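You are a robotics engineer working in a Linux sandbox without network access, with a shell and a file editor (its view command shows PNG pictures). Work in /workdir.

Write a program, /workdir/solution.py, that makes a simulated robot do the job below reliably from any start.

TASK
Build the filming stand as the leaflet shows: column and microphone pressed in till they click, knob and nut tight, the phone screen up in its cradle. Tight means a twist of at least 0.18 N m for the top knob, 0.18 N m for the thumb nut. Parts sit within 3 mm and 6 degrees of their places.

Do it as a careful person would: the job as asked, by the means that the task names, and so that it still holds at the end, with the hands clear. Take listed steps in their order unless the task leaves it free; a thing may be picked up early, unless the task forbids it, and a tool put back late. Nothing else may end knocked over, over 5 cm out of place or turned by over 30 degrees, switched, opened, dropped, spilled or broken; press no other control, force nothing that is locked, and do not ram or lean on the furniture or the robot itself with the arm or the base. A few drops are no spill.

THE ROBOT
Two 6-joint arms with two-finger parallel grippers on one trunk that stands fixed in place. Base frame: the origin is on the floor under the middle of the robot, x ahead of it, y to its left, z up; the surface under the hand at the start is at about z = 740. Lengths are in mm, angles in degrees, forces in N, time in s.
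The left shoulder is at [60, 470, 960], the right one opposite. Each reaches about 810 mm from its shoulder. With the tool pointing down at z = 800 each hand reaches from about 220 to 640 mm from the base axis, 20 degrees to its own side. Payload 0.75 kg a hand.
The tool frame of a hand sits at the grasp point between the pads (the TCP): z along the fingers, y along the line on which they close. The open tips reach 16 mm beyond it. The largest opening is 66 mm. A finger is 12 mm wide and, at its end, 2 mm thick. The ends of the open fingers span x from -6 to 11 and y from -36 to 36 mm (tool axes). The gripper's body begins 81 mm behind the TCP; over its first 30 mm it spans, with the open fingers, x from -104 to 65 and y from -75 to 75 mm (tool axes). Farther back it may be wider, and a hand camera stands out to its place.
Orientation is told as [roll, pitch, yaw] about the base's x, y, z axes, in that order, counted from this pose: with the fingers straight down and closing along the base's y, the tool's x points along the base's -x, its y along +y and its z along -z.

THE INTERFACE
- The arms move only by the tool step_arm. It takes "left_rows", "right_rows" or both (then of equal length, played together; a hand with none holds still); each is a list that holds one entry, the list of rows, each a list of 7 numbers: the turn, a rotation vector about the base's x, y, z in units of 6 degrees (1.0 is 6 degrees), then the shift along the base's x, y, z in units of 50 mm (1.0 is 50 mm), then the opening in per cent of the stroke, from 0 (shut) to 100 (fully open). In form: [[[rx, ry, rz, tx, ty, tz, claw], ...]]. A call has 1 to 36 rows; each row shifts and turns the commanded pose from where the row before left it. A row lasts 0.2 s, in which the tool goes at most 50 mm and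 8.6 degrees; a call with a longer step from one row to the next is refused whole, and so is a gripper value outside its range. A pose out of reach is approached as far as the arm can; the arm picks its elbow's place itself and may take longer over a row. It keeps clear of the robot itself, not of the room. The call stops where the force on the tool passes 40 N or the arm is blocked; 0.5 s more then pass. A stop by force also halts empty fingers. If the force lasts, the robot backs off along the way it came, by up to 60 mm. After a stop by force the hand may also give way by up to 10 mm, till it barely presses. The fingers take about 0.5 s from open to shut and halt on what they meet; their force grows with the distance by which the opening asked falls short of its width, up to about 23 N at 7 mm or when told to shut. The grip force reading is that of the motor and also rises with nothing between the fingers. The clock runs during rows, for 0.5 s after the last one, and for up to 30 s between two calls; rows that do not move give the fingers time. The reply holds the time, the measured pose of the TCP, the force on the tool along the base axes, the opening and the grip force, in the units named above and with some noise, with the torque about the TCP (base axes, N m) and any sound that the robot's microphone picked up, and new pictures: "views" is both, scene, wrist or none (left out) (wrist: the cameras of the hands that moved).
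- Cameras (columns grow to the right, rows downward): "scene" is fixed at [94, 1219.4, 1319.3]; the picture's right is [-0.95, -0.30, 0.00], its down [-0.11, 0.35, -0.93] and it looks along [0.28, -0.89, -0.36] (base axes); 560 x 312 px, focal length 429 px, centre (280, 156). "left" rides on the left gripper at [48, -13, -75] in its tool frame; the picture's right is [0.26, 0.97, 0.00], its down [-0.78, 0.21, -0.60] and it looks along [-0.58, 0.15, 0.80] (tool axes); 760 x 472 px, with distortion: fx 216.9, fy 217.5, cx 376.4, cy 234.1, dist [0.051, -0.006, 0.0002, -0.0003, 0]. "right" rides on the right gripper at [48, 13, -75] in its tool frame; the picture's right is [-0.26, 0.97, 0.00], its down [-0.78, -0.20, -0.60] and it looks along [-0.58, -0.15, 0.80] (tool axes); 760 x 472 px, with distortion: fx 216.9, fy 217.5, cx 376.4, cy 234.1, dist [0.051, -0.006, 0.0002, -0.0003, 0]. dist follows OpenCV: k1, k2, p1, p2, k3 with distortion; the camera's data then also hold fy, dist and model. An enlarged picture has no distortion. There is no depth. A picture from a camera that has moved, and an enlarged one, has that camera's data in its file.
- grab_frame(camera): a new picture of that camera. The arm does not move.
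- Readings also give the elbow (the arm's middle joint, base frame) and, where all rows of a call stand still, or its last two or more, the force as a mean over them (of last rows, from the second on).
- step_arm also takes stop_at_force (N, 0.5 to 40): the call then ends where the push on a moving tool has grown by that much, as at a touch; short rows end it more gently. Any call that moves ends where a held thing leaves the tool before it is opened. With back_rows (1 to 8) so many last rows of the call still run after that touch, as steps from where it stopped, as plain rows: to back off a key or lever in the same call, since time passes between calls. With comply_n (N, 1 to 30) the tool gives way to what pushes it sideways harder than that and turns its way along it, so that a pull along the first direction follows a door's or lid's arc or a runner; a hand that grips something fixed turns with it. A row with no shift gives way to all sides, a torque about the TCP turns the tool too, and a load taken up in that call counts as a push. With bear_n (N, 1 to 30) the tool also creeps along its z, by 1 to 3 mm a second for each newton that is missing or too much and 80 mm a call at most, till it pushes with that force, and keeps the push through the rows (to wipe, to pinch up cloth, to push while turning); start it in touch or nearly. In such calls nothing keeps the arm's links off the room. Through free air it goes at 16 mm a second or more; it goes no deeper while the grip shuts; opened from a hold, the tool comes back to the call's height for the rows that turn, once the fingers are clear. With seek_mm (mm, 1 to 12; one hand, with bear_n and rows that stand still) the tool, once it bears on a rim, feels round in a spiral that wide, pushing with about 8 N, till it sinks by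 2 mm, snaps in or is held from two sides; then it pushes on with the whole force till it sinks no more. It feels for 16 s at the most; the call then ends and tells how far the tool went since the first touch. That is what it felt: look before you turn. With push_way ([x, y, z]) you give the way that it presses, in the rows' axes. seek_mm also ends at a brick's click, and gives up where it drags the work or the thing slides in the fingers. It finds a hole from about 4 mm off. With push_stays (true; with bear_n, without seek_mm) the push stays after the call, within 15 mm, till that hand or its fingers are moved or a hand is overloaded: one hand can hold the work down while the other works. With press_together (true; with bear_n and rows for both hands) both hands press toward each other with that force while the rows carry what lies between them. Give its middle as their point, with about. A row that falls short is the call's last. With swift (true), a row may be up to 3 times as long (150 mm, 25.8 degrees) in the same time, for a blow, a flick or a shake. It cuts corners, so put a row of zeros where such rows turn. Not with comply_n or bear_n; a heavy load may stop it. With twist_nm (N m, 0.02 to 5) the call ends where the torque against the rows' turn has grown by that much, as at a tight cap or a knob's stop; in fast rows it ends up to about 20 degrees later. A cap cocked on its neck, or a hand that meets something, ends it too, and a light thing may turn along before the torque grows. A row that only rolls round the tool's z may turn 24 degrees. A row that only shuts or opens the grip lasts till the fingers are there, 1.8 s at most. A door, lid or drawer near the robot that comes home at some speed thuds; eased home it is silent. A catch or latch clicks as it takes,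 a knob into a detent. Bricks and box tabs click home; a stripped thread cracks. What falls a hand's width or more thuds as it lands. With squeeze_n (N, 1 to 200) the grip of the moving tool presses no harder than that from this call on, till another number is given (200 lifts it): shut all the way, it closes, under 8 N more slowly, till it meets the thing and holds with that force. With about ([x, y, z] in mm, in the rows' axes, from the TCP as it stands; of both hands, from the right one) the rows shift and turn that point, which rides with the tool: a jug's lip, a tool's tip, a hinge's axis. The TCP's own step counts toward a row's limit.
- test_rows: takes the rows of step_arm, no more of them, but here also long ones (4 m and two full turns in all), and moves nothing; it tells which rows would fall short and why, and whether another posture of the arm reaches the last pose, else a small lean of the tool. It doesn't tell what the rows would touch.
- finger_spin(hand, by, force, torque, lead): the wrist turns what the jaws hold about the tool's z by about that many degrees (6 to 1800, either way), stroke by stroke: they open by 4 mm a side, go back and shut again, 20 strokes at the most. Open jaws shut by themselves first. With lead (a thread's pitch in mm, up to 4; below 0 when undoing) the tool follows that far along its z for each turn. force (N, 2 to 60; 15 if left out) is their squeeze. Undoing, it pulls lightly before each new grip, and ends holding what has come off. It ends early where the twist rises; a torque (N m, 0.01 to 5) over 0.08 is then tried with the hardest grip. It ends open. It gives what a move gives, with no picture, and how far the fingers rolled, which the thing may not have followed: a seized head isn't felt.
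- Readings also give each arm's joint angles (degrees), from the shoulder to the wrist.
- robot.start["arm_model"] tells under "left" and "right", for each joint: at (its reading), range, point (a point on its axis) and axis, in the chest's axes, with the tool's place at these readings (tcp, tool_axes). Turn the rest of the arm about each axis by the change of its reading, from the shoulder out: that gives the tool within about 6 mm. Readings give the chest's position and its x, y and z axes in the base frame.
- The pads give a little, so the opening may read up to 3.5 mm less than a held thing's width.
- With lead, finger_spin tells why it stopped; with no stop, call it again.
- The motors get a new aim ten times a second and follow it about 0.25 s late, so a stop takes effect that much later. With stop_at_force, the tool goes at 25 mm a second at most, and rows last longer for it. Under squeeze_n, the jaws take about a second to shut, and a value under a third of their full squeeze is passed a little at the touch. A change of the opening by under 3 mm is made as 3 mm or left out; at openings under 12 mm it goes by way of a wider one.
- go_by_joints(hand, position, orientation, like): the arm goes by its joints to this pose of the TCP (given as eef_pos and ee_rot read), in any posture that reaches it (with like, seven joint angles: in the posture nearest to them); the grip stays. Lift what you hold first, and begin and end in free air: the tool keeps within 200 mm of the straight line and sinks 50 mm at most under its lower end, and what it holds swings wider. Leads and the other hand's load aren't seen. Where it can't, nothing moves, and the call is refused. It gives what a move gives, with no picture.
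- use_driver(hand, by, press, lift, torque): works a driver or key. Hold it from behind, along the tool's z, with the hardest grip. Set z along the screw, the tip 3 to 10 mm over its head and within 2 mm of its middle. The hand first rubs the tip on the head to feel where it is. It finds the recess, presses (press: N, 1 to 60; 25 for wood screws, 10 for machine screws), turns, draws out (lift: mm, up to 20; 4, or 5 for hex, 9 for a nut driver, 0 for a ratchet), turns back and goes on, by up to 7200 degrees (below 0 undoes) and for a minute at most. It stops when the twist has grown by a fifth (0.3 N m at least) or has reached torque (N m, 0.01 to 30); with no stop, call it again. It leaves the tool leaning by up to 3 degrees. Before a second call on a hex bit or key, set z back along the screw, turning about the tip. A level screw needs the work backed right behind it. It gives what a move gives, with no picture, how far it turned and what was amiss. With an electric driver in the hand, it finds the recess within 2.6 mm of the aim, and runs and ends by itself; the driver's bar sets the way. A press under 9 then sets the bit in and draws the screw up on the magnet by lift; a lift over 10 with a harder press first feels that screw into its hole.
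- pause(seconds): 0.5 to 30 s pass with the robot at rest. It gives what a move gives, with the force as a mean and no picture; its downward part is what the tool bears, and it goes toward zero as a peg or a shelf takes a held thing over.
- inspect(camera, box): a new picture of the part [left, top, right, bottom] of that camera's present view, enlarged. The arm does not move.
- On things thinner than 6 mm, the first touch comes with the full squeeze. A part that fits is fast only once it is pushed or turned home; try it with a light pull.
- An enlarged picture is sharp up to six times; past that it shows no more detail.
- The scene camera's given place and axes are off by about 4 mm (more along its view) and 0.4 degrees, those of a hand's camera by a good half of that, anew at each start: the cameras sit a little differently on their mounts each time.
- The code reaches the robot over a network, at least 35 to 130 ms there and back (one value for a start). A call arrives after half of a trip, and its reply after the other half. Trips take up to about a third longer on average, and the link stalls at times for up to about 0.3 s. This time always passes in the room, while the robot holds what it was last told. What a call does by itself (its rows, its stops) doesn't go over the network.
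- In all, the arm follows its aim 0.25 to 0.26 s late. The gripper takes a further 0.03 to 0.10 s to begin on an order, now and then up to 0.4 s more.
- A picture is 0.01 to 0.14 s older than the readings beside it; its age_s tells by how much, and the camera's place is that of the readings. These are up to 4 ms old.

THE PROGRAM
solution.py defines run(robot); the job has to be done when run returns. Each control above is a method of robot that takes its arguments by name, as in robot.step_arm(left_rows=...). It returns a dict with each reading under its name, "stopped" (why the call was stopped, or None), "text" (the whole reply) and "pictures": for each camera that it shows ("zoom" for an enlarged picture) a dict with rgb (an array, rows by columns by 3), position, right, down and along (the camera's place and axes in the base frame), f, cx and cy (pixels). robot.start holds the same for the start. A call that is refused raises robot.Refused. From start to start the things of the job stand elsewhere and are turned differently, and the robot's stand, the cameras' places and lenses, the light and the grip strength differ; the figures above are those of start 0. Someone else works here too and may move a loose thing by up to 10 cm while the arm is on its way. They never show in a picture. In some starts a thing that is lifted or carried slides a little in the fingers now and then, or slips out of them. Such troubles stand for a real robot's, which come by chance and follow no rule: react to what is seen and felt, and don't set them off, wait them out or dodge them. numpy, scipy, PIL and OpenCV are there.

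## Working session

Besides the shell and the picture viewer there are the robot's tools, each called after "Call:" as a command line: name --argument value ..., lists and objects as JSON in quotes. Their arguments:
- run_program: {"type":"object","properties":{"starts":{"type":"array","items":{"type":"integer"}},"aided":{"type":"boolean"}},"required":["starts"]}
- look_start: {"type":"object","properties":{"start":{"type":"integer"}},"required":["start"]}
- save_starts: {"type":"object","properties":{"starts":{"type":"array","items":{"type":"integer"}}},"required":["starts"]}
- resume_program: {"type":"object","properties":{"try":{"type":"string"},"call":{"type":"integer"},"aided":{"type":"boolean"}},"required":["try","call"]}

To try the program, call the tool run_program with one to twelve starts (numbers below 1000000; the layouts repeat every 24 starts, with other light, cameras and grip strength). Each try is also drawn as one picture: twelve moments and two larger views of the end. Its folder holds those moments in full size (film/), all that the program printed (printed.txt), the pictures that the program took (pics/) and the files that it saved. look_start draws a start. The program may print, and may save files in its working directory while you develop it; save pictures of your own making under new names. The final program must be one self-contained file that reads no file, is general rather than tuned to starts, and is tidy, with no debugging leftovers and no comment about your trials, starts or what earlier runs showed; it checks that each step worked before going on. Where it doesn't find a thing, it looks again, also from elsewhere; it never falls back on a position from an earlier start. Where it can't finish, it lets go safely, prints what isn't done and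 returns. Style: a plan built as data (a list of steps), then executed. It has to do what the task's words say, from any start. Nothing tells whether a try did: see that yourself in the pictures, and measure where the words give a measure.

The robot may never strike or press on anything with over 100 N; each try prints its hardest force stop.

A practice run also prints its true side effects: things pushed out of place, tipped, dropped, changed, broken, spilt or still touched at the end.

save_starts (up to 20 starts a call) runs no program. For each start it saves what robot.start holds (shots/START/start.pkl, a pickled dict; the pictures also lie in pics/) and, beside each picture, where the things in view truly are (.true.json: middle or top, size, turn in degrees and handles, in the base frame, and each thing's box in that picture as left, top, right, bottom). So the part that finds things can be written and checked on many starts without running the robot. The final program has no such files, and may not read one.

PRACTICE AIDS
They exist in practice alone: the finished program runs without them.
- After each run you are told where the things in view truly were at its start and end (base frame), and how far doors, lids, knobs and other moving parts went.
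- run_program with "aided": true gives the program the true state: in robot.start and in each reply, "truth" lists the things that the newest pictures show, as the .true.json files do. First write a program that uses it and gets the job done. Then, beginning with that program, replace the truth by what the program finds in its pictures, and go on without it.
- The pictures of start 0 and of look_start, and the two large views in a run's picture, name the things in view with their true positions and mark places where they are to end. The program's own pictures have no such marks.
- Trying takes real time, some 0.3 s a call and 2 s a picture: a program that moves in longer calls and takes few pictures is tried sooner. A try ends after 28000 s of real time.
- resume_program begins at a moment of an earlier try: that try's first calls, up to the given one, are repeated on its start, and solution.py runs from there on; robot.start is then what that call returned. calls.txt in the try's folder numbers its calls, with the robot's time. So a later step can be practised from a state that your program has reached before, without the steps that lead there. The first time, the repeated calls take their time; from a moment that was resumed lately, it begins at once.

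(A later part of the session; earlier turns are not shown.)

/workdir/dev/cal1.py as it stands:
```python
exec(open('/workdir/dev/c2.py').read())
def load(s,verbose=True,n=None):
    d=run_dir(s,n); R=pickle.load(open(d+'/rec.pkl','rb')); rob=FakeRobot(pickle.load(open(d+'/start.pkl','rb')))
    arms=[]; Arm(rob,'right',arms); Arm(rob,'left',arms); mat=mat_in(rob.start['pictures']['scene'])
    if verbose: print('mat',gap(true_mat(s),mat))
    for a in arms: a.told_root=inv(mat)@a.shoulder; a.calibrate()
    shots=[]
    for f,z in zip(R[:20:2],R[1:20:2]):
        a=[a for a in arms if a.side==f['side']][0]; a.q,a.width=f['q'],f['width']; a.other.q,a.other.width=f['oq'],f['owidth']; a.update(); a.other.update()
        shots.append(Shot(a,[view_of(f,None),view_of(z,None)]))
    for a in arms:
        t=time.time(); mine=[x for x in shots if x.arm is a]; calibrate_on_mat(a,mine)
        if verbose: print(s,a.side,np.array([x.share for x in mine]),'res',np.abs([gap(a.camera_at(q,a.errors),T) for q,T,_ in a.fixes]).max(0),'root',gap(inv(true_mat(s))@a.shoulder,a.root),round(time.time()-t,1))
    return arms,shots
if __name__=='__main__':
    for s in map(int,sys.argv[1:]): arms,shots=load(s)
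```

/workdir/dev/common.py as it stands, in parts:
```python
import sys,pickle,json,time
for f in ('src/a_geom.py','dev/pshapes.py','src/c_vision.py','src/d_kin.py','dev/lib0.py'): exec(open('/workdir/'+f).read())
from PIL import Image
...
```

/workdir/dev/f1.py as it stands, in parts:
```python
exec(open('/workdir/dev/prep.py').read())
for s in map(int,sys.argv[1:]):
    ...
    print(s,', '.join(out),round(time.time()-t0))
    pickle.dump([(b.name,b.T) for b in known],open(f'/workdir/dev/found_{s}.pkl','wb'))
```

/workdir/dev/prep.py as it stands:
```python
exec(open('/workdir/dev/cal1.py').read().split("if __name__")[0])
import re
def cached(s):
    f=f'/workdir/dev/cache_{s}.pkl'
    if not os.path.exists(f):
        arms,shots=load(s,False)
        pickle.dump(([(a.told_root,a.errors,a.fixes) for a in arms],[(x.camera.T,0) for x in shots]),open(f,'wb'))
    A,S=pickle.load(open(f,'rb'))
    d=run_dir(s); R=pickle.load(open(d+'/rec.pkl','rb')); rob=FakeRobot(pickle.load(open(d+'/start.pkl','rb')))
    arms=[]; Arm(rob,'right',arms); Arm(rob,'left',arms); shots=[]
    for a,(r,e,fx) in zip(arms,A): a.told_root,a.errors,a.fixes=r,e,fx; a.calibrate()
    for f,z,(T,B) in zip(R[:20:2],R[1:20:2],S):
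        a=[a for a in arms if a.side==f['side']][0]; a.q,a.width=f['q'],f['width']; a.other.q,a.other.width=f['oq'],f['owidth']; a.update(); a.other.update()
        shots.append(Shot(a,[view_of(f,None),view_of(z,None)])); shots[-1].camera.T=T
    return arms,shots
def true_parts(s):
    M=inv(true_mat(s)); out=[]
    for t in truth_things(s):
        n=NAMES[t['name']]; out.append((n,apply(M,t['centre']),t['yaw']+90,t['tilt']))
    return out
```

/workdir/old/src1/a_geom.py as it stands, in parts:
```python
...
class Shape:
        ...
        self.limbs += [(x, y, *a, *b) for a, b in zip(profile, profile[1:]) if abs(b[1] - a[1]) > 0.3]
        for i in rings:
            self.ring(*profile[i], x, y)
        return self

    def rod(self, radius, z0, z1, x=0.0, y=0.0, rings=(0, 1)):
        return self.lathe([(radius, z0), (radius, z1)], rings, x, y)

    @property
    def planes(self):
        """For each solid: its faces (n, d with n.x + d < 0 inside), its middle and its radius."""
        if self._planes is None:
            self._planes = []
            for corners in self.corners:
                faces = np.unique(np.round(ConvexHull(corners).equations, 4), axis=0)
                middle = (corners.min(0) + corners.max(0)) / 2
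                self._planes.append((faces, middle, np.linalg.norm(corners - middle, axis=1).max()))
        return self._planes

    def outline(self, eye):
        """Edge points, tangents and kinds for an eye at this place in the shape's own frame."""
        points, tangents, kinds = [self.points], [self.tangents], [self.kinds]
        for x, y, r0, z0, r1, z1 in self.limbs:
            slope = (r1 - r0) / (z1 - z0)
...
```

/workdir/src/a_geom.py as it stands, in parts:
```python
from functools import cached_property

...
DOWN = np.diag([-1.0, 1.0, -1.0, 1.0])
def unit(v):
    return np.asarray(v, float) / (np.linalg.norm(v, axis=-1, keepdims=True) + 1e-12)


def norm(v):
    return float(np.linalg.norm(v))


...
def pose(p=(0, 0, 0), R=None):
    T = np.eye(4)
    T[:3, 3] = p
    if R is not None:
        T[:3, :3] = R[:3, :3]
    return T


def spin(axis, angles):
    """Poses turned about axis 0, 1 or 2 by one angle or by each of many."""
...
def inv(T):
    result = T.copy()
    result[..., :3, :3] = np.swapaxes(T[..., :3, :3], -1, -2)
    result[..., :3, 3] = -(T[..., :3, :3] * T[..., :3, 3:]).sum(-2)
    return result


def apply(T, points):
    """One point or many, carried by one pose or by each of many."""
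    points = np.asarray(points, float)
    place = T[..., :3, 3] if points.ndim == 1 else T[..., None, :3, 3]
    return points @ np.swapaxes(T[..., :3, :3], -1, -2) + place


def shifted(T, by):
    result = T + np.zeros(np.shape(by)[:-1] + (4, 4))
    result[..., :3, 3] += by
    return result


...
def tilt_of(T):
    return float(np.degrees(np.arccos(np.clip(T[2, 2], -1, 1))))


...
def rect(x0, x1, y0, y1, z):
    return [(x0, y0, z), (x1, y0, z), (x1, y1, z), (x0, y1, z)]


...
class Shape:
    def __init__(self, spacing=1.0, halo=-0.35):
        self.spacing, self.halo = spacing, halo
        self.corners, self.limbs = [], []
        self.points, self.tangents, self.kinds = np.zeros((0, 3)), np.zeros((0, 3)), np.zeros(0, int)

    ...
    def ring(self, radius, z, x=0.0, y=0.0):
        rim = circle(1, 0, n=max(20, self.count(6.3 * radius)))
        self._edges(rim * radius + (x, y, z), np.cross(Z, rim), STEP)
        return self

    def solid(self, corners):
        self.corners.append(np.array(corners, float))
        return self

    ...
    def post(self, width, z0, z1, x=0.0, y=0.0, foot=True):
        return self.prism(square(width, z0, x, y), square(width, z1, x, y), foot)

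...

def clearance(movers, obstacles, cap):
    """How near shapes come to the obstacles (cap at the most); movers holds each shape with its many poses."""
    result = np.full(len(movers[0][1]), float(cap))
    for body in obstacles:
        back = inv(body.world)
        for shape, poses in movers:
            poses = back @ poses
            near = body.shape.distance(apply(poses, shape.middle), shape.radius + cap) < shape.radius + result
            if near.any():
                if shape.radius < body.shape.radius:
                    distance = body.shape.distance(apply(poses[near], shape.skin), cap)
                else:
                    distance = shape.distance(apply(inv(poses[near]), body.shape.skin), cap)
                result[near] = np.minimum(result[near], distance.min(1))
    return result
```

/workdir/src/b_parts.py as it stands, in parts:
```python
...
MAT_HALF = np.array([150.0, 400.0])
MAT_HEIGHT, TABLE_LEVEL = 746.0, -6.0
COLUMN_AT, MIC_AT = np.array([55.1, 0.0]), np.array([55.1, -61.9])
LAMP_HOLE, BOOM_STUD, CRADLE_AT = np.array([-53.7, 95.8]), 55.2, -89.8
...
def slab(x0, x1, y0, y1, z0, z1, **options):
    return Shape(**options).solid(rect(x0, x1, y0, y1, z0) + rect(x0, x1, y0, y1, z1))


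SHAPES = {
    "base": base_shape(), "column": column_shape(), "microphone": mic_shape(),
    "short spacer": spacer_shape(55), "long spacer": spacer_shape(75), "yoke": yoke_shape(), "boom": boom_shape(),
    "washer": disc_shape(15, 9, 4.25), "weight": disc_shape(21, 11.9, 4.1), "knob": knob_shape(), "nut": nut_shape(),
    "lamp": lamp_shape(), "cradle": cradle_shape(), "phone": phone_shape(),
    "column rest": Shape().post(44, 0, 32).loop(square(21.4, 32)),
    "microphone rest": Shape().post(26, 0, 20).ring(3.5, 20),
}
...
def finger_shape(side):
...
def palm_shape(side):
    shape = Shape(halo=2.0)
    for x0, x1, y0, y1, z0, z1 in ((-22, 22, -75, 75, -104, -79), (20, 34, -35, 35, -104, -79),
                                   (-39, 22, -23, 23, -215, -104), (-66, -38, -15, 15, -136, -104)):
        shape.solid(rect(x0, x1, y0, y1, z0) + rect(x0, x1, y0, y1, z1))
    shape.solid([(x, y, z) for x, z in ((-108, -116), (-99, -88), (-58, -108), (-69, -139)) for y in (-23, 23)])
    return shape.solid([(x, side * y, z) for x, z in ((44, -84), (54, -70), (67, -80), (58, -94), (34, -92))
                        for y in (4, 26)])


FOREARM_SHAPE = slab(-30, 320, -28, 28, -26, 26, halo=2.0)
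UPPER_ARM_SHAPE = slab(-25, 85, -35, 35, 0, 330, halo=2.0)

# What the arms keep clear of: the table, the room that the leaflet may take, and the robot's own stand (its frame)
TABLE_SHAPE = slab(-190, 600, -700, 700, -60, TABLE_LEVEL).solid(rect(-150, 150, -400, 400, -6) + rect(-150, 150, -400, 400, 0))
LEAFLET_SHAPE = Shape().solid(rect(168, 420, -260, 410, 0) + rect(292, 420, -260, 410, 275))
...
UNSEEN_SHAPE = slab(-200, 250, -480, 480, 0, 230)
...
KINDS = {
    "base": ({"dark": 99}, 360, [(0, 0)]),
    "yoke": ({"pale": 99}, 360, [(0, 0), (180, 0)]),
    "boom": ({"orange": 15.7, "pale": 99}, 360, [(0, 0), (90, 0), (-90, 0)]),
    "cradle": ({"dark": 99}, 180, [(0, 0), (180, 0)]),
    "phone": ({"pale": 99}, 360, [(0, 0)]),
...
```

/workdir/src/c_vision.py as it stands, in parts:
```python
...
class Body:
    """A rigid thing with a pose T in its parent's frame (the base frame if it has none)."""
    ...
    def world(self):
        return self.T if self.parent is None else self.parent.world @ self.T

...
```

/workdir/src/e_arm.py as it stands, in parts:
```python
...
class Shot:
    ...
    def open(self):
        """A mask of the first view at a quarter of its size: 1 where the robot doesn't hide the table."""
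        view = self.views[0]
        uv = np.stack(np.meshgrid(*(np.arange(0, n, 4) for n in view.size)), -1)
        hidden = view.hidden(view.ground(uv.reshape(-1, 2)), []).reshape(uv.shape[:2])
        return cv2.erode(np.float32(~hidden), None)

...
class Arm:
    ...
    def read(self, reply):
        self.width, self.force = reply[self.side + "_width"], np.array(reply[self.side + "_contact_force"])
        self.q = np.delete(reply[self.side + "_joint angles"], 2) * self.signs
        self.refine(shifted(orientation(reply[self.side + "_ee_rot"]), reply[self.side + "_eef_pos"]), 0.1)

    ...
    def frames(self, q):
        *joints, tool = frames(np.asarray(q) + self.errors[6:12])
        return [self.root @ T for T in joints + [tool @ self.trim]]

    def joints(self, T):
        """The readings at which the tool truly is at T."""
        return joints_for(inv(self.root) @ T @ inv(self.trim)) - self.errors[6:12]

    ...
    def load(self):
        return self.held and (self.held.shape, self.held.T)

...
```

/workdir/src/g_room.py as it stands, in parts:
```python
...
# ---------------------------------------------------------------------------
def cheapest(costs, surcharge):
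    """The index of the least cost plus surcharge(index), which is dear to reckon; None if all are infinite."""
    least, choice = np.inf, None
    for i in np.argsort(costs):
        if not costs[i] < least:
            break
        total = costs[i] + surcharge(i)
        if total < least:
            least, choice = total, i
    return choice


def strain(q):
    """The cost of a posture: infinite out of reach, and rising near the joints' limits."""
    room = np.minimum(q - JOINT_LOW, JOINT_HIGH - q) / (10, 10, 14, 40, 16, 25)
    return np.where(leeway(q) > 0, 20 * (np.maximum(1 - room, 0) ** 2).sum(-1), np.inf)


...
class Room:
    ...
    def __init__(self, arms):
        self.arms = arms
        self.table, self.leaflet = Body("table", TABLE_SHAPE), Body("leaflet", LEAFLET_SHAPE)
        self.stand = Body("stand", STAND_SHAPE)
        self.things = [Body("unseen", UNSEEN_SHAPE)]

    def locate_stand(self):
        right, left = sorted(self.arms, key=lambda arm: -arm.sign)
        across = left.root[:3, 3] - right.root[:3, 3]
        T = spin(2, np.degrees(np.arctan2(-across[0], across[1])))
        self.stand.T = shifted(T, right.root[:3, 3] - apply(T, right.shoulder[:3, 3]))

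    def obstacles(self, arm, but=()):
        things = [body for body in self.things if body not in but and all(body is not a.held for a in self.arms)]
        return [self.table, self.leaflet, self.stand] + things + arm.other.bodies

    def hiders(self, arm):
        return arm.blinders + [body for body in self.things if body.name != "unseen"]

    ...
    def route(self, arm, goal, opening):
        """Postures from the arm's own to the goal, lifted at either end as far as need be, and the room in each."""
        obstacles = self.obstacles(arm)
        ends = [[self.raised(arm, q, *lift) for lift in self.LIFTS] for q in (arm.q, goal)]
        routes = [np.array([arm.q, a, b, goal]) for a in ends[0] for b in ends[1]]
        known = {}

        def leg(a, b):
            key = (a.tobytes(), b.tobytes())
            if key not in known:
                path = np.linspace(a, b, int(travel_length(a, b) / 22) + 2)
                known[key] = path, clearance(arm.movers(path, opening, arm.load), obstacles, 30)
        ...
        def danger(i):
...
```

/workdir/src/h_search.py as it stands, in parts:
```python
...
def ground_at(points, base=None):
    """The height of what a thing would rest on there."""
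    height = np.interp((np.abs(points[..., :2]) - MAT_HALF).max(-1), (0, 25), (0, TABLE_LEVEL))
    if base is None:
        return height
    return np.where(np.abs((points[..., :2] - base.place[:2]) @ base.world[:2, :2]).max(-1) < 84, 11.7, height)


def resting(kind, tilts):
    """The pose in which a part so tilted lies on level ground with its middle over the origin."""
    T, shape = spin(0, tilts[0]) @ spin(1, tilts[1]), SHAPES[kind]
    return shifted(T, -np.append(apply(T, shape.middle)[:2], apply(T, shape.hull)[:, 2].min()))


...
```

```bash
cd /workdir; python3 - <<'EOF'
s=open('src/a_geom.py').read()
s=s.replace('''    def __init__(self, spacing=1.0, halo=-0.35):
        self.spacing, self.halo = spacing, halo
''','''    def __init__(self, spacing=1.0, halo=-0.35, berth=0.0):
        """spacing: of its edge points; halo: how much more than itself it hides; berth: the room it is given."""
        self.spacing, self.halo, self.berth = spacing, halo, berth
''')
old=s[s.index("def clearance"):]
new='''def clearance(movers, obstacles, cap):
    """How near shapes come to the obstacles (cap at the most); movers holds each shape with its many poses."""
    result = np.full(len(movers[0][1]), float(cap))
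    middles = np.array([apply(poses, shape.middle) for shape, poses in movers])
    sizes = np.array([shape.radius + shape.berth for shape, _ in movers])[:, None]
    for body in obstacles:
        back, other = inv(body.world), body.shape
        bounds = other.distance(apply(back, middles), 400) - sizes - other.berth
        for (shape, poses), bound in zip(movers, bounds):
            near, berth = bound < result, shape.berth + other.berth
            if near.any():
                if shape.radius < other.radius:
                    distance = other.distance(apply(back @ poses[near], shape.skin), cap + berth)
                else:
                    distance = shape.distance(apply(inv(back @ poses[near]), other.skin), cap + berth)
                result[near] = np.minimum(result[near], distance.min(1) - berth)
    return result
'''
s=s.replace(old,new)
open('src/a_geom.py','w').write(s)
s=open('src/b_parts.py').read()
s=s.replace("shape = Shape(halo=2.0)","shape = Shape(halo=2.0, berth=6)")
s=s.replace("26, halo=2.0)","26, halo=2.0, berth=12)").replace("330, halo=2.0)","330, halo=2.0, berth=12)")
s=s.replace('''TABLE_SHAPE = slab(-190, 600, -700, 700, -60, TABLE_LEVEL).solid(rect(-150, 150, -400, 400, -6) + rect(-150, 150, -400, 400, 0))''',
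'''TABLE_SHAPE = slab(-190, 600, -700, 700, -60, TABLE_LEVEL, berth=-2).solid(
    rect(-150, 150, -400, 400, -60) + rect(-150, 150, -400, 400, 0))''')
s=s.replace("Shape().post(26, 0, 20).ring(3.5, 20)","Shape().post(26, 0, 18).ring(3.5, 18)")
open('src/b_parts.py','w').write(s)
s=open('src/g_room.py').read()
old=s[s.index("    def obstacles"):s.index("    def hiders")]
new='''    @property
    def standing(self):
        return [body for body in self.things if all(body is not arm.held for arm in self.arms)]

    def obstacles(self, but=None):
        return [self.table, self.leaflet, self.stand] + [body for body in self.standing if body is not but]

'''
s=s.replace(old,new).replace("obstacles = self.obstacles(arm)\n","obstacles = self.obstacles() + arm.other.bodies\n")
open('src/g_room.py','w').write(s)
EOF
cat > src/i_grasp.py <<'EOF'
# ---------------------------------------------------------------------------
# Choosing how to hold a part
# ---------------------------------------------------------------------------
PINCH = np.array([3.6, 0.0, 11.0])
# Where a part may be pinched: the point, the line of closing, the part's width there, and a cost
BITES = {
    "column": [((0, 0, z), X, 20.1, abs(z - 90) / 6) for z in (55, 80, 105, 130, 155)],
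    "microphone": [((0, 0, 56), X, 22.6, 0), ((0, 0, 32), X, 13.7, 6)],
    "short spacer": [((0, 0, z), X, 29.6, abs(z - 30) / 3) for z in (18, 30, 43)],
    "long spacer": [((0, 0, z), X, 29.6, abs(z - 38) / 4) for z in (22, 38, 52, 64)],
    "yoke": [((0, y, 9), X, 34, abs(y) / 2.5) for y in (0, -20, 20, -40, 40, -58, 58)],
    "boom": [((x, 0, 9), Y, 31.6, abs(x + 5) / 2.5) for x in (-60, -40, -20, 0, 20)],
    "washer": [((0, 0, z), X, 30, 5 * (z - 6.5)) for z in (6.5, 8.5)],
    "weight": [((0, 0, z), X, 42, 4 * (z - 7)) for z in (7, 9, 11)],
    "knob": [((0, 0, z), X, 31.4, 2 * (z - 10)) for z in (10, 14)],
    "nut": [((0, 0, z), X, 25.5, 3 * (z - 10)) for z in (10, 13)],
    "lamp": [((0, 0, 38.5), X, 34, 0)],
    "cradle": [((0, y, z), X, 57.4, abs(y) / 2 + 4 * (z - 6)) for y in (0, -14, 14) for z in (6, 8)],
    "phone": [((0, y, z), X, 55.2, abs(y) / 2 + 4 * (z - 6.5)) for y in (0, -14, 14) for z in (6.5, 8.5)],
}
LEAST_ROOM, AMPLE_ROOM, BACK_OFF = 2.5, 12.0, 45.0


class Grasps:
    """All the grasps of a kind of part: the tool's poses in the part's frame, the widths and the costs."""

    def __init__(self, kind):
        period = KINDS[kind][1]
        self.symmetries = spin(2, np.arange(0, 360, period or 10))
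        leans = np.arange(0 if period in (0, 90) else -175, 180, 5 if period == 0 else 10)
        leans = np.union1d(leans, [0])
        tools = (spin(1, -leans)[:, None] @ DOWN @ spin(2, [0, 180])).reshape(-1, 4, 4) @ pose(-PINCH)
        self.poses = np.vstack([pose(point) @ spin(2, 90 * axis[0]) @ tools for point, axis, _, _ in BITES[kind]])
        self.widths, self.costs = (np.repeat([bite[i] for bite in BITES[kind]], len(tools)) for i in (2, 3))
        part = [Body(kind, SHAPES[kind])]
        fingers = [(finger_shape(s), self.poses @ shifted(np.eye(4), np.outer(self.widths / 2 * s, Y))) for s in (-1, 1)]
        free = (clearance([(palm_shape(s), self.poses) for s in (-1, 1)], part, 3) > 0) & (clearance(fingers, part, 1) > -0.8)
        self.poses, self.widths, self.costs = self.poses[free], self.widths[free], self.costs[free]


grasps_of = cache(Grasps)


def crowding(room):
    """The cost of so little room."""
    return np.where(room >= LEAST_ROOM, 0.6 * (AMPLE_ROOM - np.minimum(room, AMPLE_ROOM)) ** 2, np.inf)


@dataclass
class Hold:
    """One way of holding a part at one place."""
    arm: Arm
    grasp: np.ndarray
    width: float
    symmetry: np.ndarray
    opening: float
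    way: np.ndarray
    postures: np.ndarray
    cost: float


class Holds:
    """The ways in which an arm can hold a part at a pose, carry it so high from there, and let go of it."""

    def __init__(self, room, arm, part, P, height, twist=0.0):
        self.arm, self.grasps, self.known = arm, grasps_of(part.name), {}
        self.part, self.obstacles = Body(part.name, part.shape, P), room.obstacles(part)
        self.tools = P @ self.grasps.symmetries @ self.grasps.poses[:, None]
        moves = [P @ spin(2, -twist) @ inv(P)] * (twist > 0)
        moves += [pose(Z * rise) for rise in np.linspace(0, height, int(height / 30) + 2)]
        self.q = arm.joints(np.array(moves)[:, None, None] @ self.tools)
        smooth = np.abs(np.diff(self.q, axis=0)).max((0, 3)) < 45 + 2 * twist
        self.bounds = np.where(smooth, strain(self.q).max(0), np.inf)
        hand = np.vstack([arm.hand.shape.hull] + [finger.shape.hull for finger in arm.fingers])
        self.bounds[apply(self.tools, hand)[..., 2].min(-1) < TABLE_LEVEL - 5] = np.inf

    def best(self, g):
        """The best hold with this grasp, or None."""
        if g not in self.known:
            width, holds = self.grasps.widths[g], {}
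            costs = self.bounds[g].copy()
            able = np.isfinite(costs)
            if able.any():
                costs[able] += crowding(clearance(self.arm.movers(self.q[0, g, able], width), self.obstacles, AMPLE_ROOM))

            def surcharge(s):
                holds[s] = self.hold(g, s)
                return holds[s].cost - costs[s] if holds[s] else np.inf

            self.known[g] = holds.get(cheapest(costs, surcharge))
        return self.known[g]

    def hold(self, g, s):
        arm, tool, width, q = self.arm, self.tools[g, s], self.grasps.widths[g], self.q[:, g, s]
        cost = self.bounds[g, s] + crowding(clearance(arm.movers(q, width), self.obstacles, AMPLE_ROOM).min())
        back, up = -tool[:3, 2], Z - tool[:3, 1] * tool[2, 1]
        options = [(way, min(width + spare, Arm.STROKE), price + extra)
                   for way, price in ((unit(up + back), 0), (unit(up), 1), (back, 2)) for spare, extra in ((20, 0), (10, 12))]
        paths = [arm.joints(shifted(tool, np.outer((0, 7, 15, 28, BACK_OFF), way))) for way, _, _ in options]

        def surcharge(i):
            movers = arm.movers(paths[i], options[i][1])
            if clearance(movers, [self.part], 3).min() < 1:
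                return np.inf
            return crowding(clearance(movers, self.obstacles, AMPLE_ROOM).min())

        bounds = [option[2] + strain(path).max() / 2 + cost for option, path in zip(options, paths)]
        i = cheapest(bounds, surcharge)
        if i is None:
            return None
        return Hold(arm, self.grasps.poses[g], width, self.grasps.symmetries[s], options[i][1], options[i][0],
                    np.vstack([q, paths[i]]), bounds[i] + surcharge(i))


def best_carry(*places):
    """The holds at these places that share the cheapest grasp, and their cost together."""
    grasps = places[0].grasps
    bounds = grasps.costs + sum(place.bounds.min(1) for place in places)

    def total(g):
        cost = grasps.costs[g]
        for place in places:
            if place.best(g) is None:
                return np.inf
            cost += place.best(g).cost
        return cost

    g = cheapest(bounds, lambda g: total(g) - bounds[g])
    return (None, np.inf) if g is None else ([place.best(g) for place in places], total(g))
EOF
sed -i 's/^from functools import cached_property/from dataclasses import dataclass\nfrom functools import cache, cached_property/' src/a_geom.py
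cat > src/k_plan.py <<'EOF'
# ---------------------------------------------------------------------------
# The plan
# ---------------------------------------------------------------------------
@dataclass
class Step:
    """A part goes onto a host. Coming down, it is free till clear mm over its seat and is guided from gate mm on."""
    part: str
    host: str
    seat: tuple
    gate: float
    clear: float
    finish: str = "rest"


PLAN = [
    Step("column", "base", (*COLUMN_AT, 14), 27.6, 27.6, "click"),
    Step("microphone", "base", (*MIC_AT, 15.8), 13.8, 13.8, "click"),
    Step("short spacer", "column", (0, 0, 33.8), 161.6, 184),
    Step("yoke", "column", (0, 0, 88.8), 106.6, 129),
    Step("long spacer", "column", (0, 0, 104.8), 90.6, 113),
    Step("boom", "column", (0, 0, 179.8), 15.6, 38),
    Step("washer", "column", (0, 0, 195.8), 21.9, 21.9),
    Step("knob", "column", (0, 0, 204.8), 12.9, 12.9, "screw"),
    Step("lamp", "yoke", (LAMP_HOLE[0], -LAMP_HOLE[1], -8), 23.7, 23.7),
    Step("lamp", "yoke", (*LAMP_HOLE, -8), 23.7, 23.7),
    Step("weight", "boom", (BOOM_STUD, 0, 15.8), 40.2, 40.2),
    Step("weight", "boom", (BOOM_STUD, 0, 27.8), 28.2, 28.2),
    Step("nut", "boom", (BOOM_STUD, 0, 39.8), 16.2, 16.2, "screw"),
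    Step("cradle", "boom", (CRADLE_AT, 0, 15.8), 5.7, 5.7),
    Step("phone", "cradle", (0, 0, 7.4), 6.9, 6.9),
]
EOF
cat > dev/p1.py <<'EOF'
exec(open('/workdir/dev/prep.py').read())
def desc(h): 
    T=h.arm.frames(h.postures[0])[-1]; return 'tilt%3.0f%s c%3.0f'%(180-tilt_of(T),'u' if T[2,0]<0 else '^',h.cost)
for s in map(int,sys.argv[1:]):
    arms,shots=cached(s); room=Room(arms); room.locate_stand()
    room.things=[Body(n,SHAPES[n],T) for n,T in pickle.load(open(f'/workdir/dev/found_{s}.pkl','rb'))]
    if s==7: [b for b in room.things if b.name=='column'][0].T=pose((100,-165,4))
    built={'base':room.things[0]}; done=[]; out=[]
    for st in PLAN:
        t=time.time(); seat=built[st.host].world@pose(st.seat); res=[]
        for part in [b for b in room.things if b.name==st.part and b not in done]:
            for a in arms:
                res.append((*best_carry(Holds(room,a,part,part.world,40),Holds(room,a,part,seat,st.clear+20)),part))
        h,c,part=min(res,key=lambda r:r[1])
        out.append('%s:%s(%.0fs)'%(st.part[:5],'NONE' if h is None else '%s%.0f[%s|%s]'%(h[0].arm.side[0],c,desc(h[0]),desc(h[1])),time.time()-t))
        part.T=seat; built[st.part]=part; done.append(part)
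    print(s,' '.join(out).replace('tilt','').replace('  ',' '))
EOF
(python3 dev/p1.py 0 1 5 4 > /tmp/o1 2>&1 &  python3 dev/p1.py 7 8 9 13 >/tmp/o2 2>&1; wait); cat /tmp/o1 /tmp/o2
```

```text
0 colum:r28[ 12^ c 16| 80u c 4](1s) micro:r19[ 8^ c 19| 75u c 0](2s) short:l53[ 60u c 13| 60u c 36](0s) yoke:NONE(0s) long :l33[ 60u c 0| 60u c 33](0s) boom:NONE(0s) washe:NONE(2s) knob:r40[ 49u c 11| 50u c 21](4s) lamp:r8[ 5^ c 0| 5^ c 8](6s) lamp:NONE(0s) weigh:NONE(1s) weigh:NONE(1s) nut:r108[ 52u c 41| 55u c 58](1s) cradl:NONE(2s) phone:NONE(0s)
1 colum:r2[ 10^ c 0| 80u c 0](0s) micro:r85[ 29u c 85| 65^ c 0](1s) short:r43[ 50^ c 6| 50^ c 33](1s) yoke:NONE(0s) long :NONE(0s) boom:NONE(0s) washe:r120[ 4^ c 55| 5^ c 55](10s) knob:r21[ 10^ c 2| 10^ c 12](13s) lamp:r4[ 1^ c 0| 0^ c 4](9s) lamp:r13[ 20u c 0| 20u c 13](2s) weigh:r74[ 26^ c 30| 25^ c 28](31s) weigh:r87[ 30u c 37| 30u c 34](18s) nut:r83[ 26^ c 27| 25^ c 47](8s) cradl:NONE(0s) phone:r89[ 0u c 0| 0u c 81](1s)
5 colum:NONE(0s) micro:r63[ 15^ c 63| 75u c 0](2s) short:l33[ 50^ c 1| 50^ c 32](0s) yoke:NONE(0s) long :l32[ 60u c 0| 60u c 32](1s) boom:l104[ 35u c 74| 35u c 24](0s) washe:NONE(0s) knob:r39[ 53u c 9| 55u c 23](2s) lamp:r12[ 17u c 0| 15u c 12](5s) lamp:NONE(0s) weigh:NONE(0s) weigh:NONE(0s) nut:NONE(0s) cradl:NONE(2s) phone:NONE(0s)
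4 colum:r6[ 18^ c 0| 70u c 0](1s) micro:r9[ 6^ c 9| 75u c 0](2s) short:l40[ 60u c 0| 60u c 36](0s) yoke:l102[ 45u c 83| 45u c 2](0s) long :l41[ 60^ c 4| 60^ c 33](0s) boom:NONE(0s) washe:r203[ 19^ c 72| 20^ c121](6s) knob:r35[ 26^ c 7| 25^ c 20](10s) lamp:r4[ 2^ c 0| 0^ c 4](9s) lamp:r54[ 60u c 0| 60u c 54](1s) weigh:r84[ 50u c 41| 50u c 28](5s) weigh:NONE(0s) nut:r85[ 37u c 26| 35u c 50](6s) cradl:NONE(1s) phone:r105[ 5^ c 0| 5^ c 90](1s)
7 colum:r2[ 60^ c 0| 60^ c 0](0s) micro:r23[ 9^ c 23| 75u c 0](3s) short:NONE(0s) yoke:NONE(0s) long :NONE(0s) boom:NONE(0s) washe:NONE(5s) knob:r35[ 36u c 9| 35u c 18](6s) lamp:r4[ 2^ c 0| 0u c 4](8s) lamp:r17[ 67u c 0| 65u c 17](1s) weigh:r86[ 51u c 42| 50u c 28](5s) weigh:r102[ 51u c 45| 50u c 41](2s) nut:r74[ 49^ c 15| 50^ c 49](7s) cradl:NONE(1s) phone:r118[ 4^ c 0| 5^ c103](1s)
8 colum:r21[ 22^ c 15| 70u c 4](1s) micro:r105[ 9^ c 80| 80u c 26](1s) short:l43[ 50^ c 1| 50^ c 38](0s) yoke:NONE(0s) long :NONE(0s) boom:NONE(0s) washe:NONE(1s) knob:r35[ 51u c 7| 50u c 21](3s) lamp:r9[ 10^ c 0| 10^ c 9](6s) lamp:NONE(0s) weigh:NONE(1s) weigh:NONE(1s) nut:r91[ 51u c 32| 60u c 51](2s) cradl:NONE(2s) phone:NONE(0s)
9 colum:NONE(0s) micro:r80[ 18^ c 80| 65u c 0](2s) short:l32[ 50^ c 0| 50^ c 32](1s) yoke:l89[ 45u c 73| 45u c 0](1s) long :r98[ 40u c 60| 40u c 32](0s) boom:NONE(0s) washe:r203[ 18^ c 75| 20^ c119](5s) knob:r40[ 24^ c 12| 25^ c 20](11s) lamp:r4[ 4^ c 0| 0u c 4](9s) lamp:r127[ 62u c 0| 65u c127](0s) weigh:r88[ 45u c 41| 45u c 31](9s) weigh:r98[ 51u c 41| 50u c 41](4s) nut:r86[ 38^ c 27| 40^ c 51](8s) cradl:l169[ 5^ c 61| 5^ c100](4s) phone:r111[ 5^ c 0| 5^ c 96](1s)
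13 colum:r87[ 10^ c 52| 80u c 24](0s) micro:r40[ 18^ c 40| 65u c 0](2s) short:NONE(0s) yoke:NONE(0s) long :l44[ 80u c 4| 80u c 34](0s) boom:NONE(0s) washe:NONE(0s) knob:r52[ 52u c 12| 50u c 32](1s) lamp:r13[ 24u c 0| 20u c 13](4s) lamp:NONE(0s) weigh:NONE(0s) weigh:NONE(0s) nut:r128[ 63u c 54| 65u c 65](0s) cradl:NONE(1s) phone:NONE(0s)
```

```bash
cd /workdir; python3 - <<'EOF'
s=open('src/i_grasp.py').read()
old=s[s.index("def crowding"):s.index("@dataclass")]
new='''def crowding(room, least, ample, price):
    """The cost of so little room: nothing where it is ample, the price at the least, infinite below that."""
    return np.where(room >= least, price * ((ample - np.minimum(room, ample)) / (ample - least)) ** 2, np.inf)


'''
s=s.replace(old,new).replace("LEAST_ROOM, AMPLE_ROOM, BACK_OFF = 2.5, 12.0, 45.0","BACK_OFF = 45.0")
s=s.replace('''        self.part, self.obstacles = Body(part.name, part.shape, P), room.obstacles(part)
''','''        self.part, self.obstacles = Body(part.name, part.shape, P), room.obstacles(part)
        self.firm = [body for body in self.obstacles if body is room.table or body in room.built or body.name.endswith("rest")]
''')
s=s.replace('''    def best(self, g):''','''    def danger(self, q, opening):
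        """The cost of what the arm comes near in these postures. Fingers may all but touch what is firm."""
        palm, *fingers, forearm = self.arm.movers(q, opening)
        loose = [body for body in self.obstacles if body not in self.firm]
        room = np.minimum(clearance([palm, forearm], self.obstacles, 12), clearance(fingers, loose, 12))
        return crowding(room, 1, 12, 60) + crowding(clearance(fingers, self.firm, 4), 0.6, 4, 15)

    def best(self, g):''')
s=s.replace("costs[able] += crowding(clearance(self.arm.movers(self.q[0, g, able], width), self.obstacles, AMPLE_ROOM))","costs[able] += self.danger(self.q[0, g, able], width)")
s=s.replace("crowding(clearance(arm.movers(q, width), self.obstacles, AMPLE_ROOM).min())","self.danger(q, width).max()")
s=s.replace('''            movers = arm.movers(paths[i], options[i][1])
            if clearance(movers, [self.part], 3).min() < 1:
                return np.inf
            return crowding(clearance(movers, self.obstacles, AMPLE_ROOM).min())
''','''            touches = clearance(arm.movers(paths[i], options[i][1]), [self.part], 3).min() < 1
            return np.inf if touches else self.danger(paths[i], options[i][1]).max()
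''')
s=s.replace('''    "yoke": [((0, y, 9), X, 34, abs(y) / 2.5) for y in (0, -20, 20, -40, 40, -58, 58)],''',
'''    "yoke": [((0, y, 9), X, 34, abs(y) / 2.5) for y in (0, -20, 20, -40, 40, -58, 58)]
    + [((-25, y, 9), Y, 41.8, 90) for y in (-96, 96)],''')
s=s.replace("for z in (6.5, 8.5)],\n    \"weight\"","for z in (6.5, 7.5, 8.5)],\n    \"weight\"")
open('src/i_grasp.py','w').write(s)
s=open('src/g_room.py').read()
s=s.replace('''        self.things = [Body("unseen", UNSEEN_SHAPE)]''','''        self.things, self.built = [Body("unseen", UNSEEN_SHAPE)], []''')
open('src/g_room.py','w').write(s)
s=open('src/b_parts.py').read()
s=s.replace("TABLE_LEVEL, berth=-2)","TABLE_LEVEL)").replace("berth=6","berth=4")
open('src/b_parts.py','w').write(s)
s=open('dev/p1.py').read()
s=s.replace("done=[];","done=room.built=[room.things[0]];")
s=s.replace('''        part.T=seat;''','''        if h is None:
            for a in arms:
                for P,H in ((part.world,40),(seat,st.clear+20)):
                    hh,cc=best_carry(Holds(room,a,part,P,H)); out[-1]+=' %s:%s'%(a.side[0],desc(hh[0]) if hh else '-')
            out[-1]='{'+out[-1]+'}'
        elif c<90: out.pop()
        part.T=seat;''')
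open('dev/p1.py','w').write(s)
EOF
(python3 dev/p1.py 0 1 5 4 > /tmp/o1 2>&1 &  python3 dev/p1.py 7 8 9 13 >/tmp/o2 2>&1; wait); cat /tmp/o1 /tmp/o2
```

```text
0 {yoke:NONE(0s) r:- r: 55^ c 4 l: 0u c 0 l: 55^ c 0} {boom:NONE(0s) r:- r: 65^ c 1 l: 1^ c 0 l: 65^ c 1} {lamp:NONE(0s) r: 4^ c 0 r:- l:- l: 5^ c 0} {weigh:NONE(1s) r: 31^ c 0 r: 80u c 17 l:- l: 80u c 14}
1 {yoke:NONE(0s) r:- r: 45u c 1 l: 25^ c 9 l: 65u c 5} {long :NONE(0s) r:- r: 60u c 0 l:- l:-} {boom:NONE(0s) r:- r: 15^ c 0 l: 3u c 1 l:-}
5 {colum:NONE(0s) r: 46u c 16 r: 70^ c 35 l:- l: 60^ c 0} yoke:l144[ 15u c 41| 15u c 14](0s) {lamp:NONE(0s) r: 1^ c 0 r:- l:- l: 0^ c 0} {weigh:NONE(0s) r: 21^ c 4 r:- l:- l: 50u c 2} {weigh:NONE(0s) r: 0u c 8 r:- l:- l: 55u c 4} nut:r149[ 66u c132| 65u c 8](0s)
4 {boom:NONE(0s) r:- r: 35^ c 1 l: 0^ c 0 l: 65^ c 3}
7 {short:NONE(0s) r:- r: 60u c 0 l:- l:-} yoke:l138[ 46u c 29| 45u c 19](0s) {long :NONE(0s) r:- r: 60u c 0 l: 20u c 0 l:-} {boom:NONE(0s) r:- r: 35^ c 1 l: 1u c 1 l:-}
8 yoke:l106[ 45u c 87| 45u c 4](0s) {long :NONE(0s) r:- r: 70u c 0 l:- l: 80u c 0} {boom:NONE(0s) r:- r: 65^ c 1 l: 0u c 0 l: 65^ c 1} {lamp:NONE(0s) r: 1u c 0 r:- l:- l: 5^ c 0} {weigh:NONE(1s) r: 20^ c 3 r: 80u c 18 l:- l: 80u c 13}
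9 {colum:NONE(0s) r: 37^ c 2 r: 80u c 0 l:- l: 80u c 0} {boom:NONE(0s) r:- r: 65^ c 1 l:- l: 35^ c 1}
13 {short:NONE(0s) r:- r:- l: 20u c 0 l:-} {yoke:NONE(0s) r:- r: 45^ c 0 l: 25^ c 33 l: 45u c 0} {boom:NONE(0s) r:- r: 75^ c 0 l: 1^ c 1 l: 65^ c 0} {lamp:NONE(0s) r: 47u c 2 r:- l:- l: 15u c 0} {weigh:NONE(0s) r: 6u c 0 r:- l:- l:-} {weigh:NONE(0s) r: 16^ c 2 r:- l:- l:-}
```

```bash
cd /workdir; python3 - <<'EOF'
s=open('src/g_room.py').read()
old=s[s.index("def cheapest"):s.index("def strain")]
new='''def cheapest(costs, surcharge, slack=0.0, most=None):
    """The index of the least cost plus surcharge(index), which is dear to reckon; None if all are infinite.

    One that is within slack of the least will do, and so will the best of the most likely ones."""
    least, choice = np.inf, None
    for i in np.argsort(costs)[:most]:
        if not costs[i] + slack < least:
            break
        total = costs[i] + surcharge(i)
        if total < least:
            least, choice = total, i
    return choice


def crowding(room, least, ample, price):
    """The cost of so little room: nothing where it is ample, the price at the least, infinite below that."""
    return np.where(room >= least, price * ((ample - np.minimum(room, ample)) / (ample - least)) ** 2, np.inf)


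'''
s=s.replace(old,new)
open('src/g_room.py','w').write(s)
s=open('src/i_grasp.py').read()
s=s[:s.index("def crowding")]+'''@dataclass
class Hold:
    """One way of holding a part at one place: the tool's pose in the part's frame, and how it comes and goes."""
    arm: Arm
    part: Body
    grasp: np.ndarray
    width: float
    opening: float
    way: np.ndarray
    postures: np.ndarray
    drop: float
    cost: float


class Holds:
    """The ways in which an arm can hold a part at a pose, carry it so high from there, and let go of it.

    drop: how far over the pose the part is let go; twist: how far the hand must be able to turn it there."""

    def __init__(self, room, arm, part, P, height, drop=0.0, twist=0.0):
        self.arm, self.grasps, self.drop, self.known = arm, grasps_of(part.name), drop, {}
        self.part, self.obstacles = Body(part.name, part.shape, P), room.obstacles(part)
        self.firm = [b for b in self.obstacles if b is room.table or b in room.built or b.name.endswith("rest")]
        self.tools = shifted(P, drop * Z) @ self.grasps.turned
        moves = [pose(Z * rise) for rise in np.linspace(0, height - drop, int((height - drop) / 30) + 2)]
        moves = [P @ spin(2, -twist) @ inv(P)] * (twist > 0) + moves
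        self.q = arm.joints(np.array(moves)[:, None, None] @ self.tools)
        smooth = np.abs(np.diff(self.q, axis=0)).max((0, 3)) < 45 + 2 * twist
        above = lowest_of_hand(self.tools) > ground_at(P[:3, 3]) - 7
        self.bounds = np.where(smooth & above, strain(self.q).max(0) + 20 * (drop > 0), np.inf)

    def danger(self, q, opening):
        """The cost of what the arm comes near in these postures. Fingers may all but touch what is firm."""
        palm, *fingers, forearm = self.arm.movers(q, opening)
        loose = [body for body in self.obstacles if body not in self.firm]
        room = np.minimum(clearance([palm, forearm], self.obstacles, 12), clearance(fingers, loose, 12))
        return crowding(room, 1, 12, 60) + crowding(clearance(fingers, self.firm, 4), 0.6, 4, 15)

    def best(self, g):
        """The best hold with this grasp, or None."""
        if g not in self.known:
            holds, costs = {}, self.bounds[g].copy()
            able = np.isfinite(costs)
            if able.any():
                costs[able] += self.danger(self.q[0, g, able], self.grasps.widths[g])

            def surcharge(s):
                holds[s] = self.hold(g, s)
                return holds[s].cost - costs[s] if holds[s] else np.inf

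            self.known[g] = holds.get(cheapest(costs, surcharge, 12))
        return self.known[g]

    def hold(self, g, s):
        arm, tool, width, q = self.arm, self.tools[g, s], self.grasps.widths[g], self.q[:, g, s]
        cost = self.bounds[g, s] + self.danger(q, width).max()
        back, up = -tool[:3, 2], Z - tool[:3, 1] * tool[2, 1]
        ways = ((unit(up + back), 0), (unit(up), 1), (back, 2)) if np.isfinite(cost) else ()
        options = [(way, min(width + spare, Arm.STROKE), price + extra)
                   for way, price in ways for spare, extra in ((20, 0), (10, 10))]
        paths = [arm.joints(shifted(tool, np.outer((0, 7, 15, 28, BACK_OFF), way))) for way, _, _ in options]
        bounds, dangers = [option[2] + strain(path).max() / 2 for option, path in zip(options, paths)], {}

        def surcharge(i):
            touches = clearance(arm.movers(paths[i], options[i][1]), [self.part], 3).min() < 1
            dangers[i] = np.inf if touches else self.danger(paths[i], options[i][1]).max()
            return dangers[i]

        i = cheapest(bounds, surcharge, 12)
        if i is None:
            return None
        return Hold(arm, self.part, self.grasps.turned[g, s], width, options[i][1], options[i][0],
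                    np.vstack([q, paths[i]]), self.drop, cost + bounds[i] + dangers[i])

    @cached_property
    def costs(self):
        """For each grasp, the cost of its best hold."""
        holds = [self.best(g) for g in range(len(self.bounds))]
        return self.grasps.costs + [hold.cost if hold else np.inf for hold in holds]


def best_carry(*places):
    """The cost of the cheapest grasp that holds at all of these places, and its holds."""
    grasps = places[0].grasps
    bounds = grasps.costs + sum(place.bounds.min(1) for place in places)

    def total(g):
        if any(place.best(g) is None for place in places):
            return np.inf
        return grasps.costs[g] + sum(place.best(g).cost for place in places)

    g = cheapest(bounds, lambda g: total(g) - bounds[g], 25)
    return (np.inf, None) if g is None else (total(g), [place.best(g) for place in places])


def spots_for(room, part):
    """Poses in which the part could be set down for a while, and for each whether it lies on a ledge."""
    shape, (_, period, rests) = part.shape, KINDS[part.name]
    rest = resting(part.name, rests[0])
    yaws = np.arange(0, period, 15) if period and rests[0] == (0, 0) else np.arange(0, 360, 360 if rests[0] == (0, 0) else 20)
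    grid = np.stack(np.meshgrid(np.arange(-150, 121, 30), np.arange(-600, 601, 40), [0]), -1).reshape(-1, 3)
    beyond = (np.abs(grid[:, :2]) - MAT_HALF).max(1)
    places = list(grid[beyond < -max(14, shape.radius / 3)])
    places += list(grid[(beyond > shape.radius + 5) & (grid[:, 0] > shape.radius - 190)] + Z * TABLE_LEVEL)
    on_ground = len(places)
    for body in room.built:
        points, most = LEDGES.get(body.name, ([], 0))
        places += [apply(body.world, point) for point in points if shape.radius < most]
    spots = shifted(spin(2, yaws) @ rest, np.array(places)[:, None])
    ledge = np.repeat(np.arange(len(places)) >= on_ground, len(yaws))
    spots = spots.reshape(-1, 4, 4)
    free = clearance([(shape, shifted(spots, 14 * Z))], room.obstacles(part), 13) > 12
    return spots[free], ledge[free]


def best_detour(part, picks, seats, now, then):
    """The cost of the cheapest way to a seat with a new grip at a spot between, and the holds of its first leg.

    now and then: the room as it is, and as it will be for the second leg."""
    spots, ledge = spots_for(then, part)
    free = clearance([(part.shape, shifted(spots, 14 * Z))], now.obstacles(part), 13) > 12
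    spots, ledge = spots[free & (~ledge | (now is then))], ledge[free & (~ledge | (now is then))]
    grasps, rest = picks[0].grasps, resting(part.name, KINDS[part.name][2][0])
    turned = grasps.turned[:, ::1 + len(grasps.symmetries) // 13]
    above = lowest_of_hand(rest @ turned) > 0

    def bounds(holds):
        result = np.full(len(spots), np.inf)
        for g in np.flatnonzero(np.isfinite(holds.costs)):
            for chosen, tools in ((ledge, turned[g]), (~ledge, turned[g, above[g]])):
                if chosen.any() and len(tools):
                    costs = holds.costs[g] + strain(holds.arm.joints(spots[chosen, None] @ tools)).min(1)
                    result[chosen] = np.minimum(result[chosen], costs)
        return result

    first, second = (np.array([bounds(holds) for holds in ends]) for ends in (picks, seats))
    neighbours = [body for body in then.obstacles(part)[1:] if body.name != "base"]
    room = clearance([(part.shape, spots)], neighbours, 70)
    extra = np.where(ledge, 30, 0.4 * (70 - room)) + np.linalg.norm(spots[:, :3, 3] - part.place, axis=1) / 40
    costs, legs = first.min(0) + second.min(0) + extra, {}

    def surcharge(i):
        total = extra[i]
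        for ends, bound, room in ((seats, second, then), (picks, first, now)):
            end = ends[bound[:, i].argmin()]
            cost, legs[i] = best_carry(end, Holds(room, end.arm, part, spots[i], LIFT))
            total += cost
            if legs[i] is None:
                break
        legs[i] = total, legs[i]
        return total - costs[i]

    i = cheapest(costs, surcharge, 70, 150)
    return (np.inf, None) if i is None else legs[i]
'''
s=s.replace("BACK_OFF = 45.0",'''# Where on a built part another may be set down for a while, and how large that may be
LEDGES = {
    "base": ([(x, y, 11.7) for x in (-58, -30, 0) for y in (-55, -25, 0, 25, 55)], 130),
    "yoke": ([(0, y, 15.6) for y in (-96, -55, 55, 96)], 25),
    "boom": ([(x, 0, 15.6) for x in (-48,)], 25),
}
BACK_OFF, LIFT = 45.0, 40.0
HAND_HULL = np.vstack([palm_shape(1).hull, palm_shape(-1).hull, finger_shape(1).hull, finger_shape(-1).hull])


def lowest_of_hand(tools):
    return (tools[..., 2, :3] @ HAND_HULL.T).min(-1) + tools[..., 2, 3]''')
s=s.replace('''        self.poses, self.widths, self.costs = self.poses[free], self.widths[free], self.costs[free]
''','''        self.widths, self.costs = self.widths[free], self.costs[free]
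        self.turned = self.symmetries @ self.poses[free, None]
''')
open('src/i_grasp.py','w').write(s)
s=open('src/k_plan.py').read()
s=s.replace('''    finish: str = "rest"
''','''    finish: str = "rest"
    drop: float = 0.0
''').replace("161.6, 184)","161.6, 184, drop=45)").replace("90.6, 113)","90.6, 113, drop=35)").replace("21.9, 21.9)","21.9, 21.9, drop=9)").replace("40.2, 40.2)","40.2, 40.2, drop=27)").replace("28.2, 28.2)","28.2, 28.2, drop=15)")
open('src/k_plan.py','w').write(s)
EOF
cat > dev/p1.py <<'EOF'
exec(open('/workdir/dev/prep.py').read())
import copy
def desc(h): 
    T=h.arm.frames(h.postures[0])[-1]; return '%s%.0f%s%s:%.0f'%(h.arm.side[0],180-tilt_of(T),'u' if T[2,0]<0 else '^','d' if h.drop else '',h.cost)
for s in map(int,sys.argv[1:]):
    arms,shots=cached(s); room=Room(arms); room.locate_stand()
    room.things=[Body(n,SHAPES[n],T) for n,T in pickle.load(open(f'/workdir/dev/found_{s}.pkl','rb'))]
    if s==7: [b for b in room.things if b.name=='column'][0].T=pose((100,-165,4))
    built={'base':room.things[0]}; done=room.built=[room.things[0]]; out=[]; t0=time.time()
    for st in PLAN:
        seat=built[st.host].world@pose(st.seat); txt=st.part[:5]+':'
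        for leg in range(3):
            t=time.time(); res=[]
            for part in [b for b in room.things if b.name==st.part and b not in done]:
                picks=[Holds(room,a,part,part.world,40) for a in arms]; seats=[Holds(room,a,part,seat,st.clear+20,d) for a in arms for d in {0,st.drop}]
                res+=[(*best_carry(p,q),part,True,picks,seats) for p in picks for q in seats if p.arm is q.arm]
            c,h,part,direct,picks,seats=min(res,key=lambda r:r[0])
            if c>130:
                c2,h2=best_detour(part,picks,seats,room,room)
                if c2+40<c: c,h,direct=c2,h2,False
            if h is None: txt+='NONE'+str([(x.arm.side[0],round(min(999,x.costs.min()))) for x in picks+seats]); break
            txt+='%.0f[%s|%s](%.0fs)'%(c,desc(h[0]),desc(h[1]),time.time()-t)
            if direct: break
            part.T=h[1].part.T; txt+=str(part.place.round())
        if leg or c>100: out.append(txt)
        part.T=seat; built[st.part]=part; done.append(part)
    print(s,'\n  '.join(out).replace('. ',' ').replace('.]',']'),round(time.time()-t0),flush=True)
EOF
(python3 dev/p1.py 0 1 5 4 > /tmp/o1 2>&1 &  python3 dev/p1.py 7 8 9 13 >/tmp/o2 2>&1; wait); cat /tmp/o1 /tmp/o2
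```

```text
0 yoke:87[l25u:6|l25u:5](3s)[ 32 567  -6]69[l55u:53|l55u:0](0s)
  boom:53[l25u:8|l25u:6](3s)[ -5 261  -0]37[l45^:23|l45^:0](0s)
  lamp:15[r66u:0|r65u:1](1s)[-120  120    0]0[l5^:0|l5^:0](0s) 11
1 yoke:108[l35u:9|l35u:9](3s)[-45   8  11]36[r15^:7|r15^:6](0s)
  long :NONE[('r', 999), ('l', 999), ('r', 0), ('r', 20), ('l', 999), ('l', 999)]
  boom:28[l6u:3|l5u:7](3s)[-43 210  -0]15[r35^:9|r35^:0](0s) 13
5 colum:58[r46u:14|r48u:1](2s)[ -26 -162   27]2[l42u:0|l50^:0](0s)
  yoke:31[l15^:2|l15^:2](4s)[-25 546  -6]14[l45u:9|l45u:5](0s)
  lamp:52[r25u:0|r25u:0](1s)[ -30 -120    0]24[l50^:24|l50^:0](0s)
  weigh:83[r26^:4|r25^:6](9s)[-73 -55  12]32[l45u:9|l45u:15](1s)
  weigh:76[r25^:5|r25^:6](10s)[-73 -55  12]23[l45u:9|l45u:5](0s)
  nut:45[r33u:2|r35u:2](5s)[-73 -55  12]3[l60u:1|l60u:2](0s) 33
4 boom:35[l25u:4|l25u:9](3s)[-76 174  -0]16[r35^:10|r35^:0](0s) 8
7 short:NONE[('r', 999), ('l', 999), ('r', 0), ('r', 20), ('l', 999), ('l', 999)]
  yoke:138[l46u:29|l45u:19](2s)
  long :2[l20u:0|l20u:0](3s)[-120  200    0]0[r50^:0|r50^:0](0s)
  boom:44[l25u:13|l25u:9](3s)[-76 174  -0]15[r35u:9|r35u:0](0s) 13
8 yoke:106[l45u:87|l45u:4](0s)
  long :NONE[('r', 999), ('l', 999), ('r', 0), ('r', 20), ('l', 0), ('l', 20)]
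  boom:49[l25u:6|l25u:6](3s)[ 25 261  -0]34[l45^:26|l45^:2](0s)
  lamp:13[r40^:0|r40^:1](1s)[-120  120    0]0[l5^:0|l5^:0](0s) 11
9 colum:24[r37u:15|r38u:0](3s)[  54 -466   10]2[r32u:0|r60^:0](0s)
  boom:NONE[('r', 999), ('l', 999), ('r', 3), ('l', 3)] 9
13 yoke:148[l25^:33|l25^:10](1s)[ 88 553  -6]98[l35u:8|l35u:0](0s)
  boom:82[l5u:2|l5u:0](2s)[-16 254  -0]77[l55u:55|l55u:0](0s)
  lamp:24[r47^:2|r45^:11](1s)[-120  120    0]0[l15u:0|l15u:0](0s)
  weigh:110[r26^:5|r25^:6](5s)[-73 -55  12]57[l60u:11|l60ud:37](1s)
  weigh:109[r26^:5|r25^:6](5s)[-73 -55  12]57[l60u:11|l60ud:37](1s) 18
```

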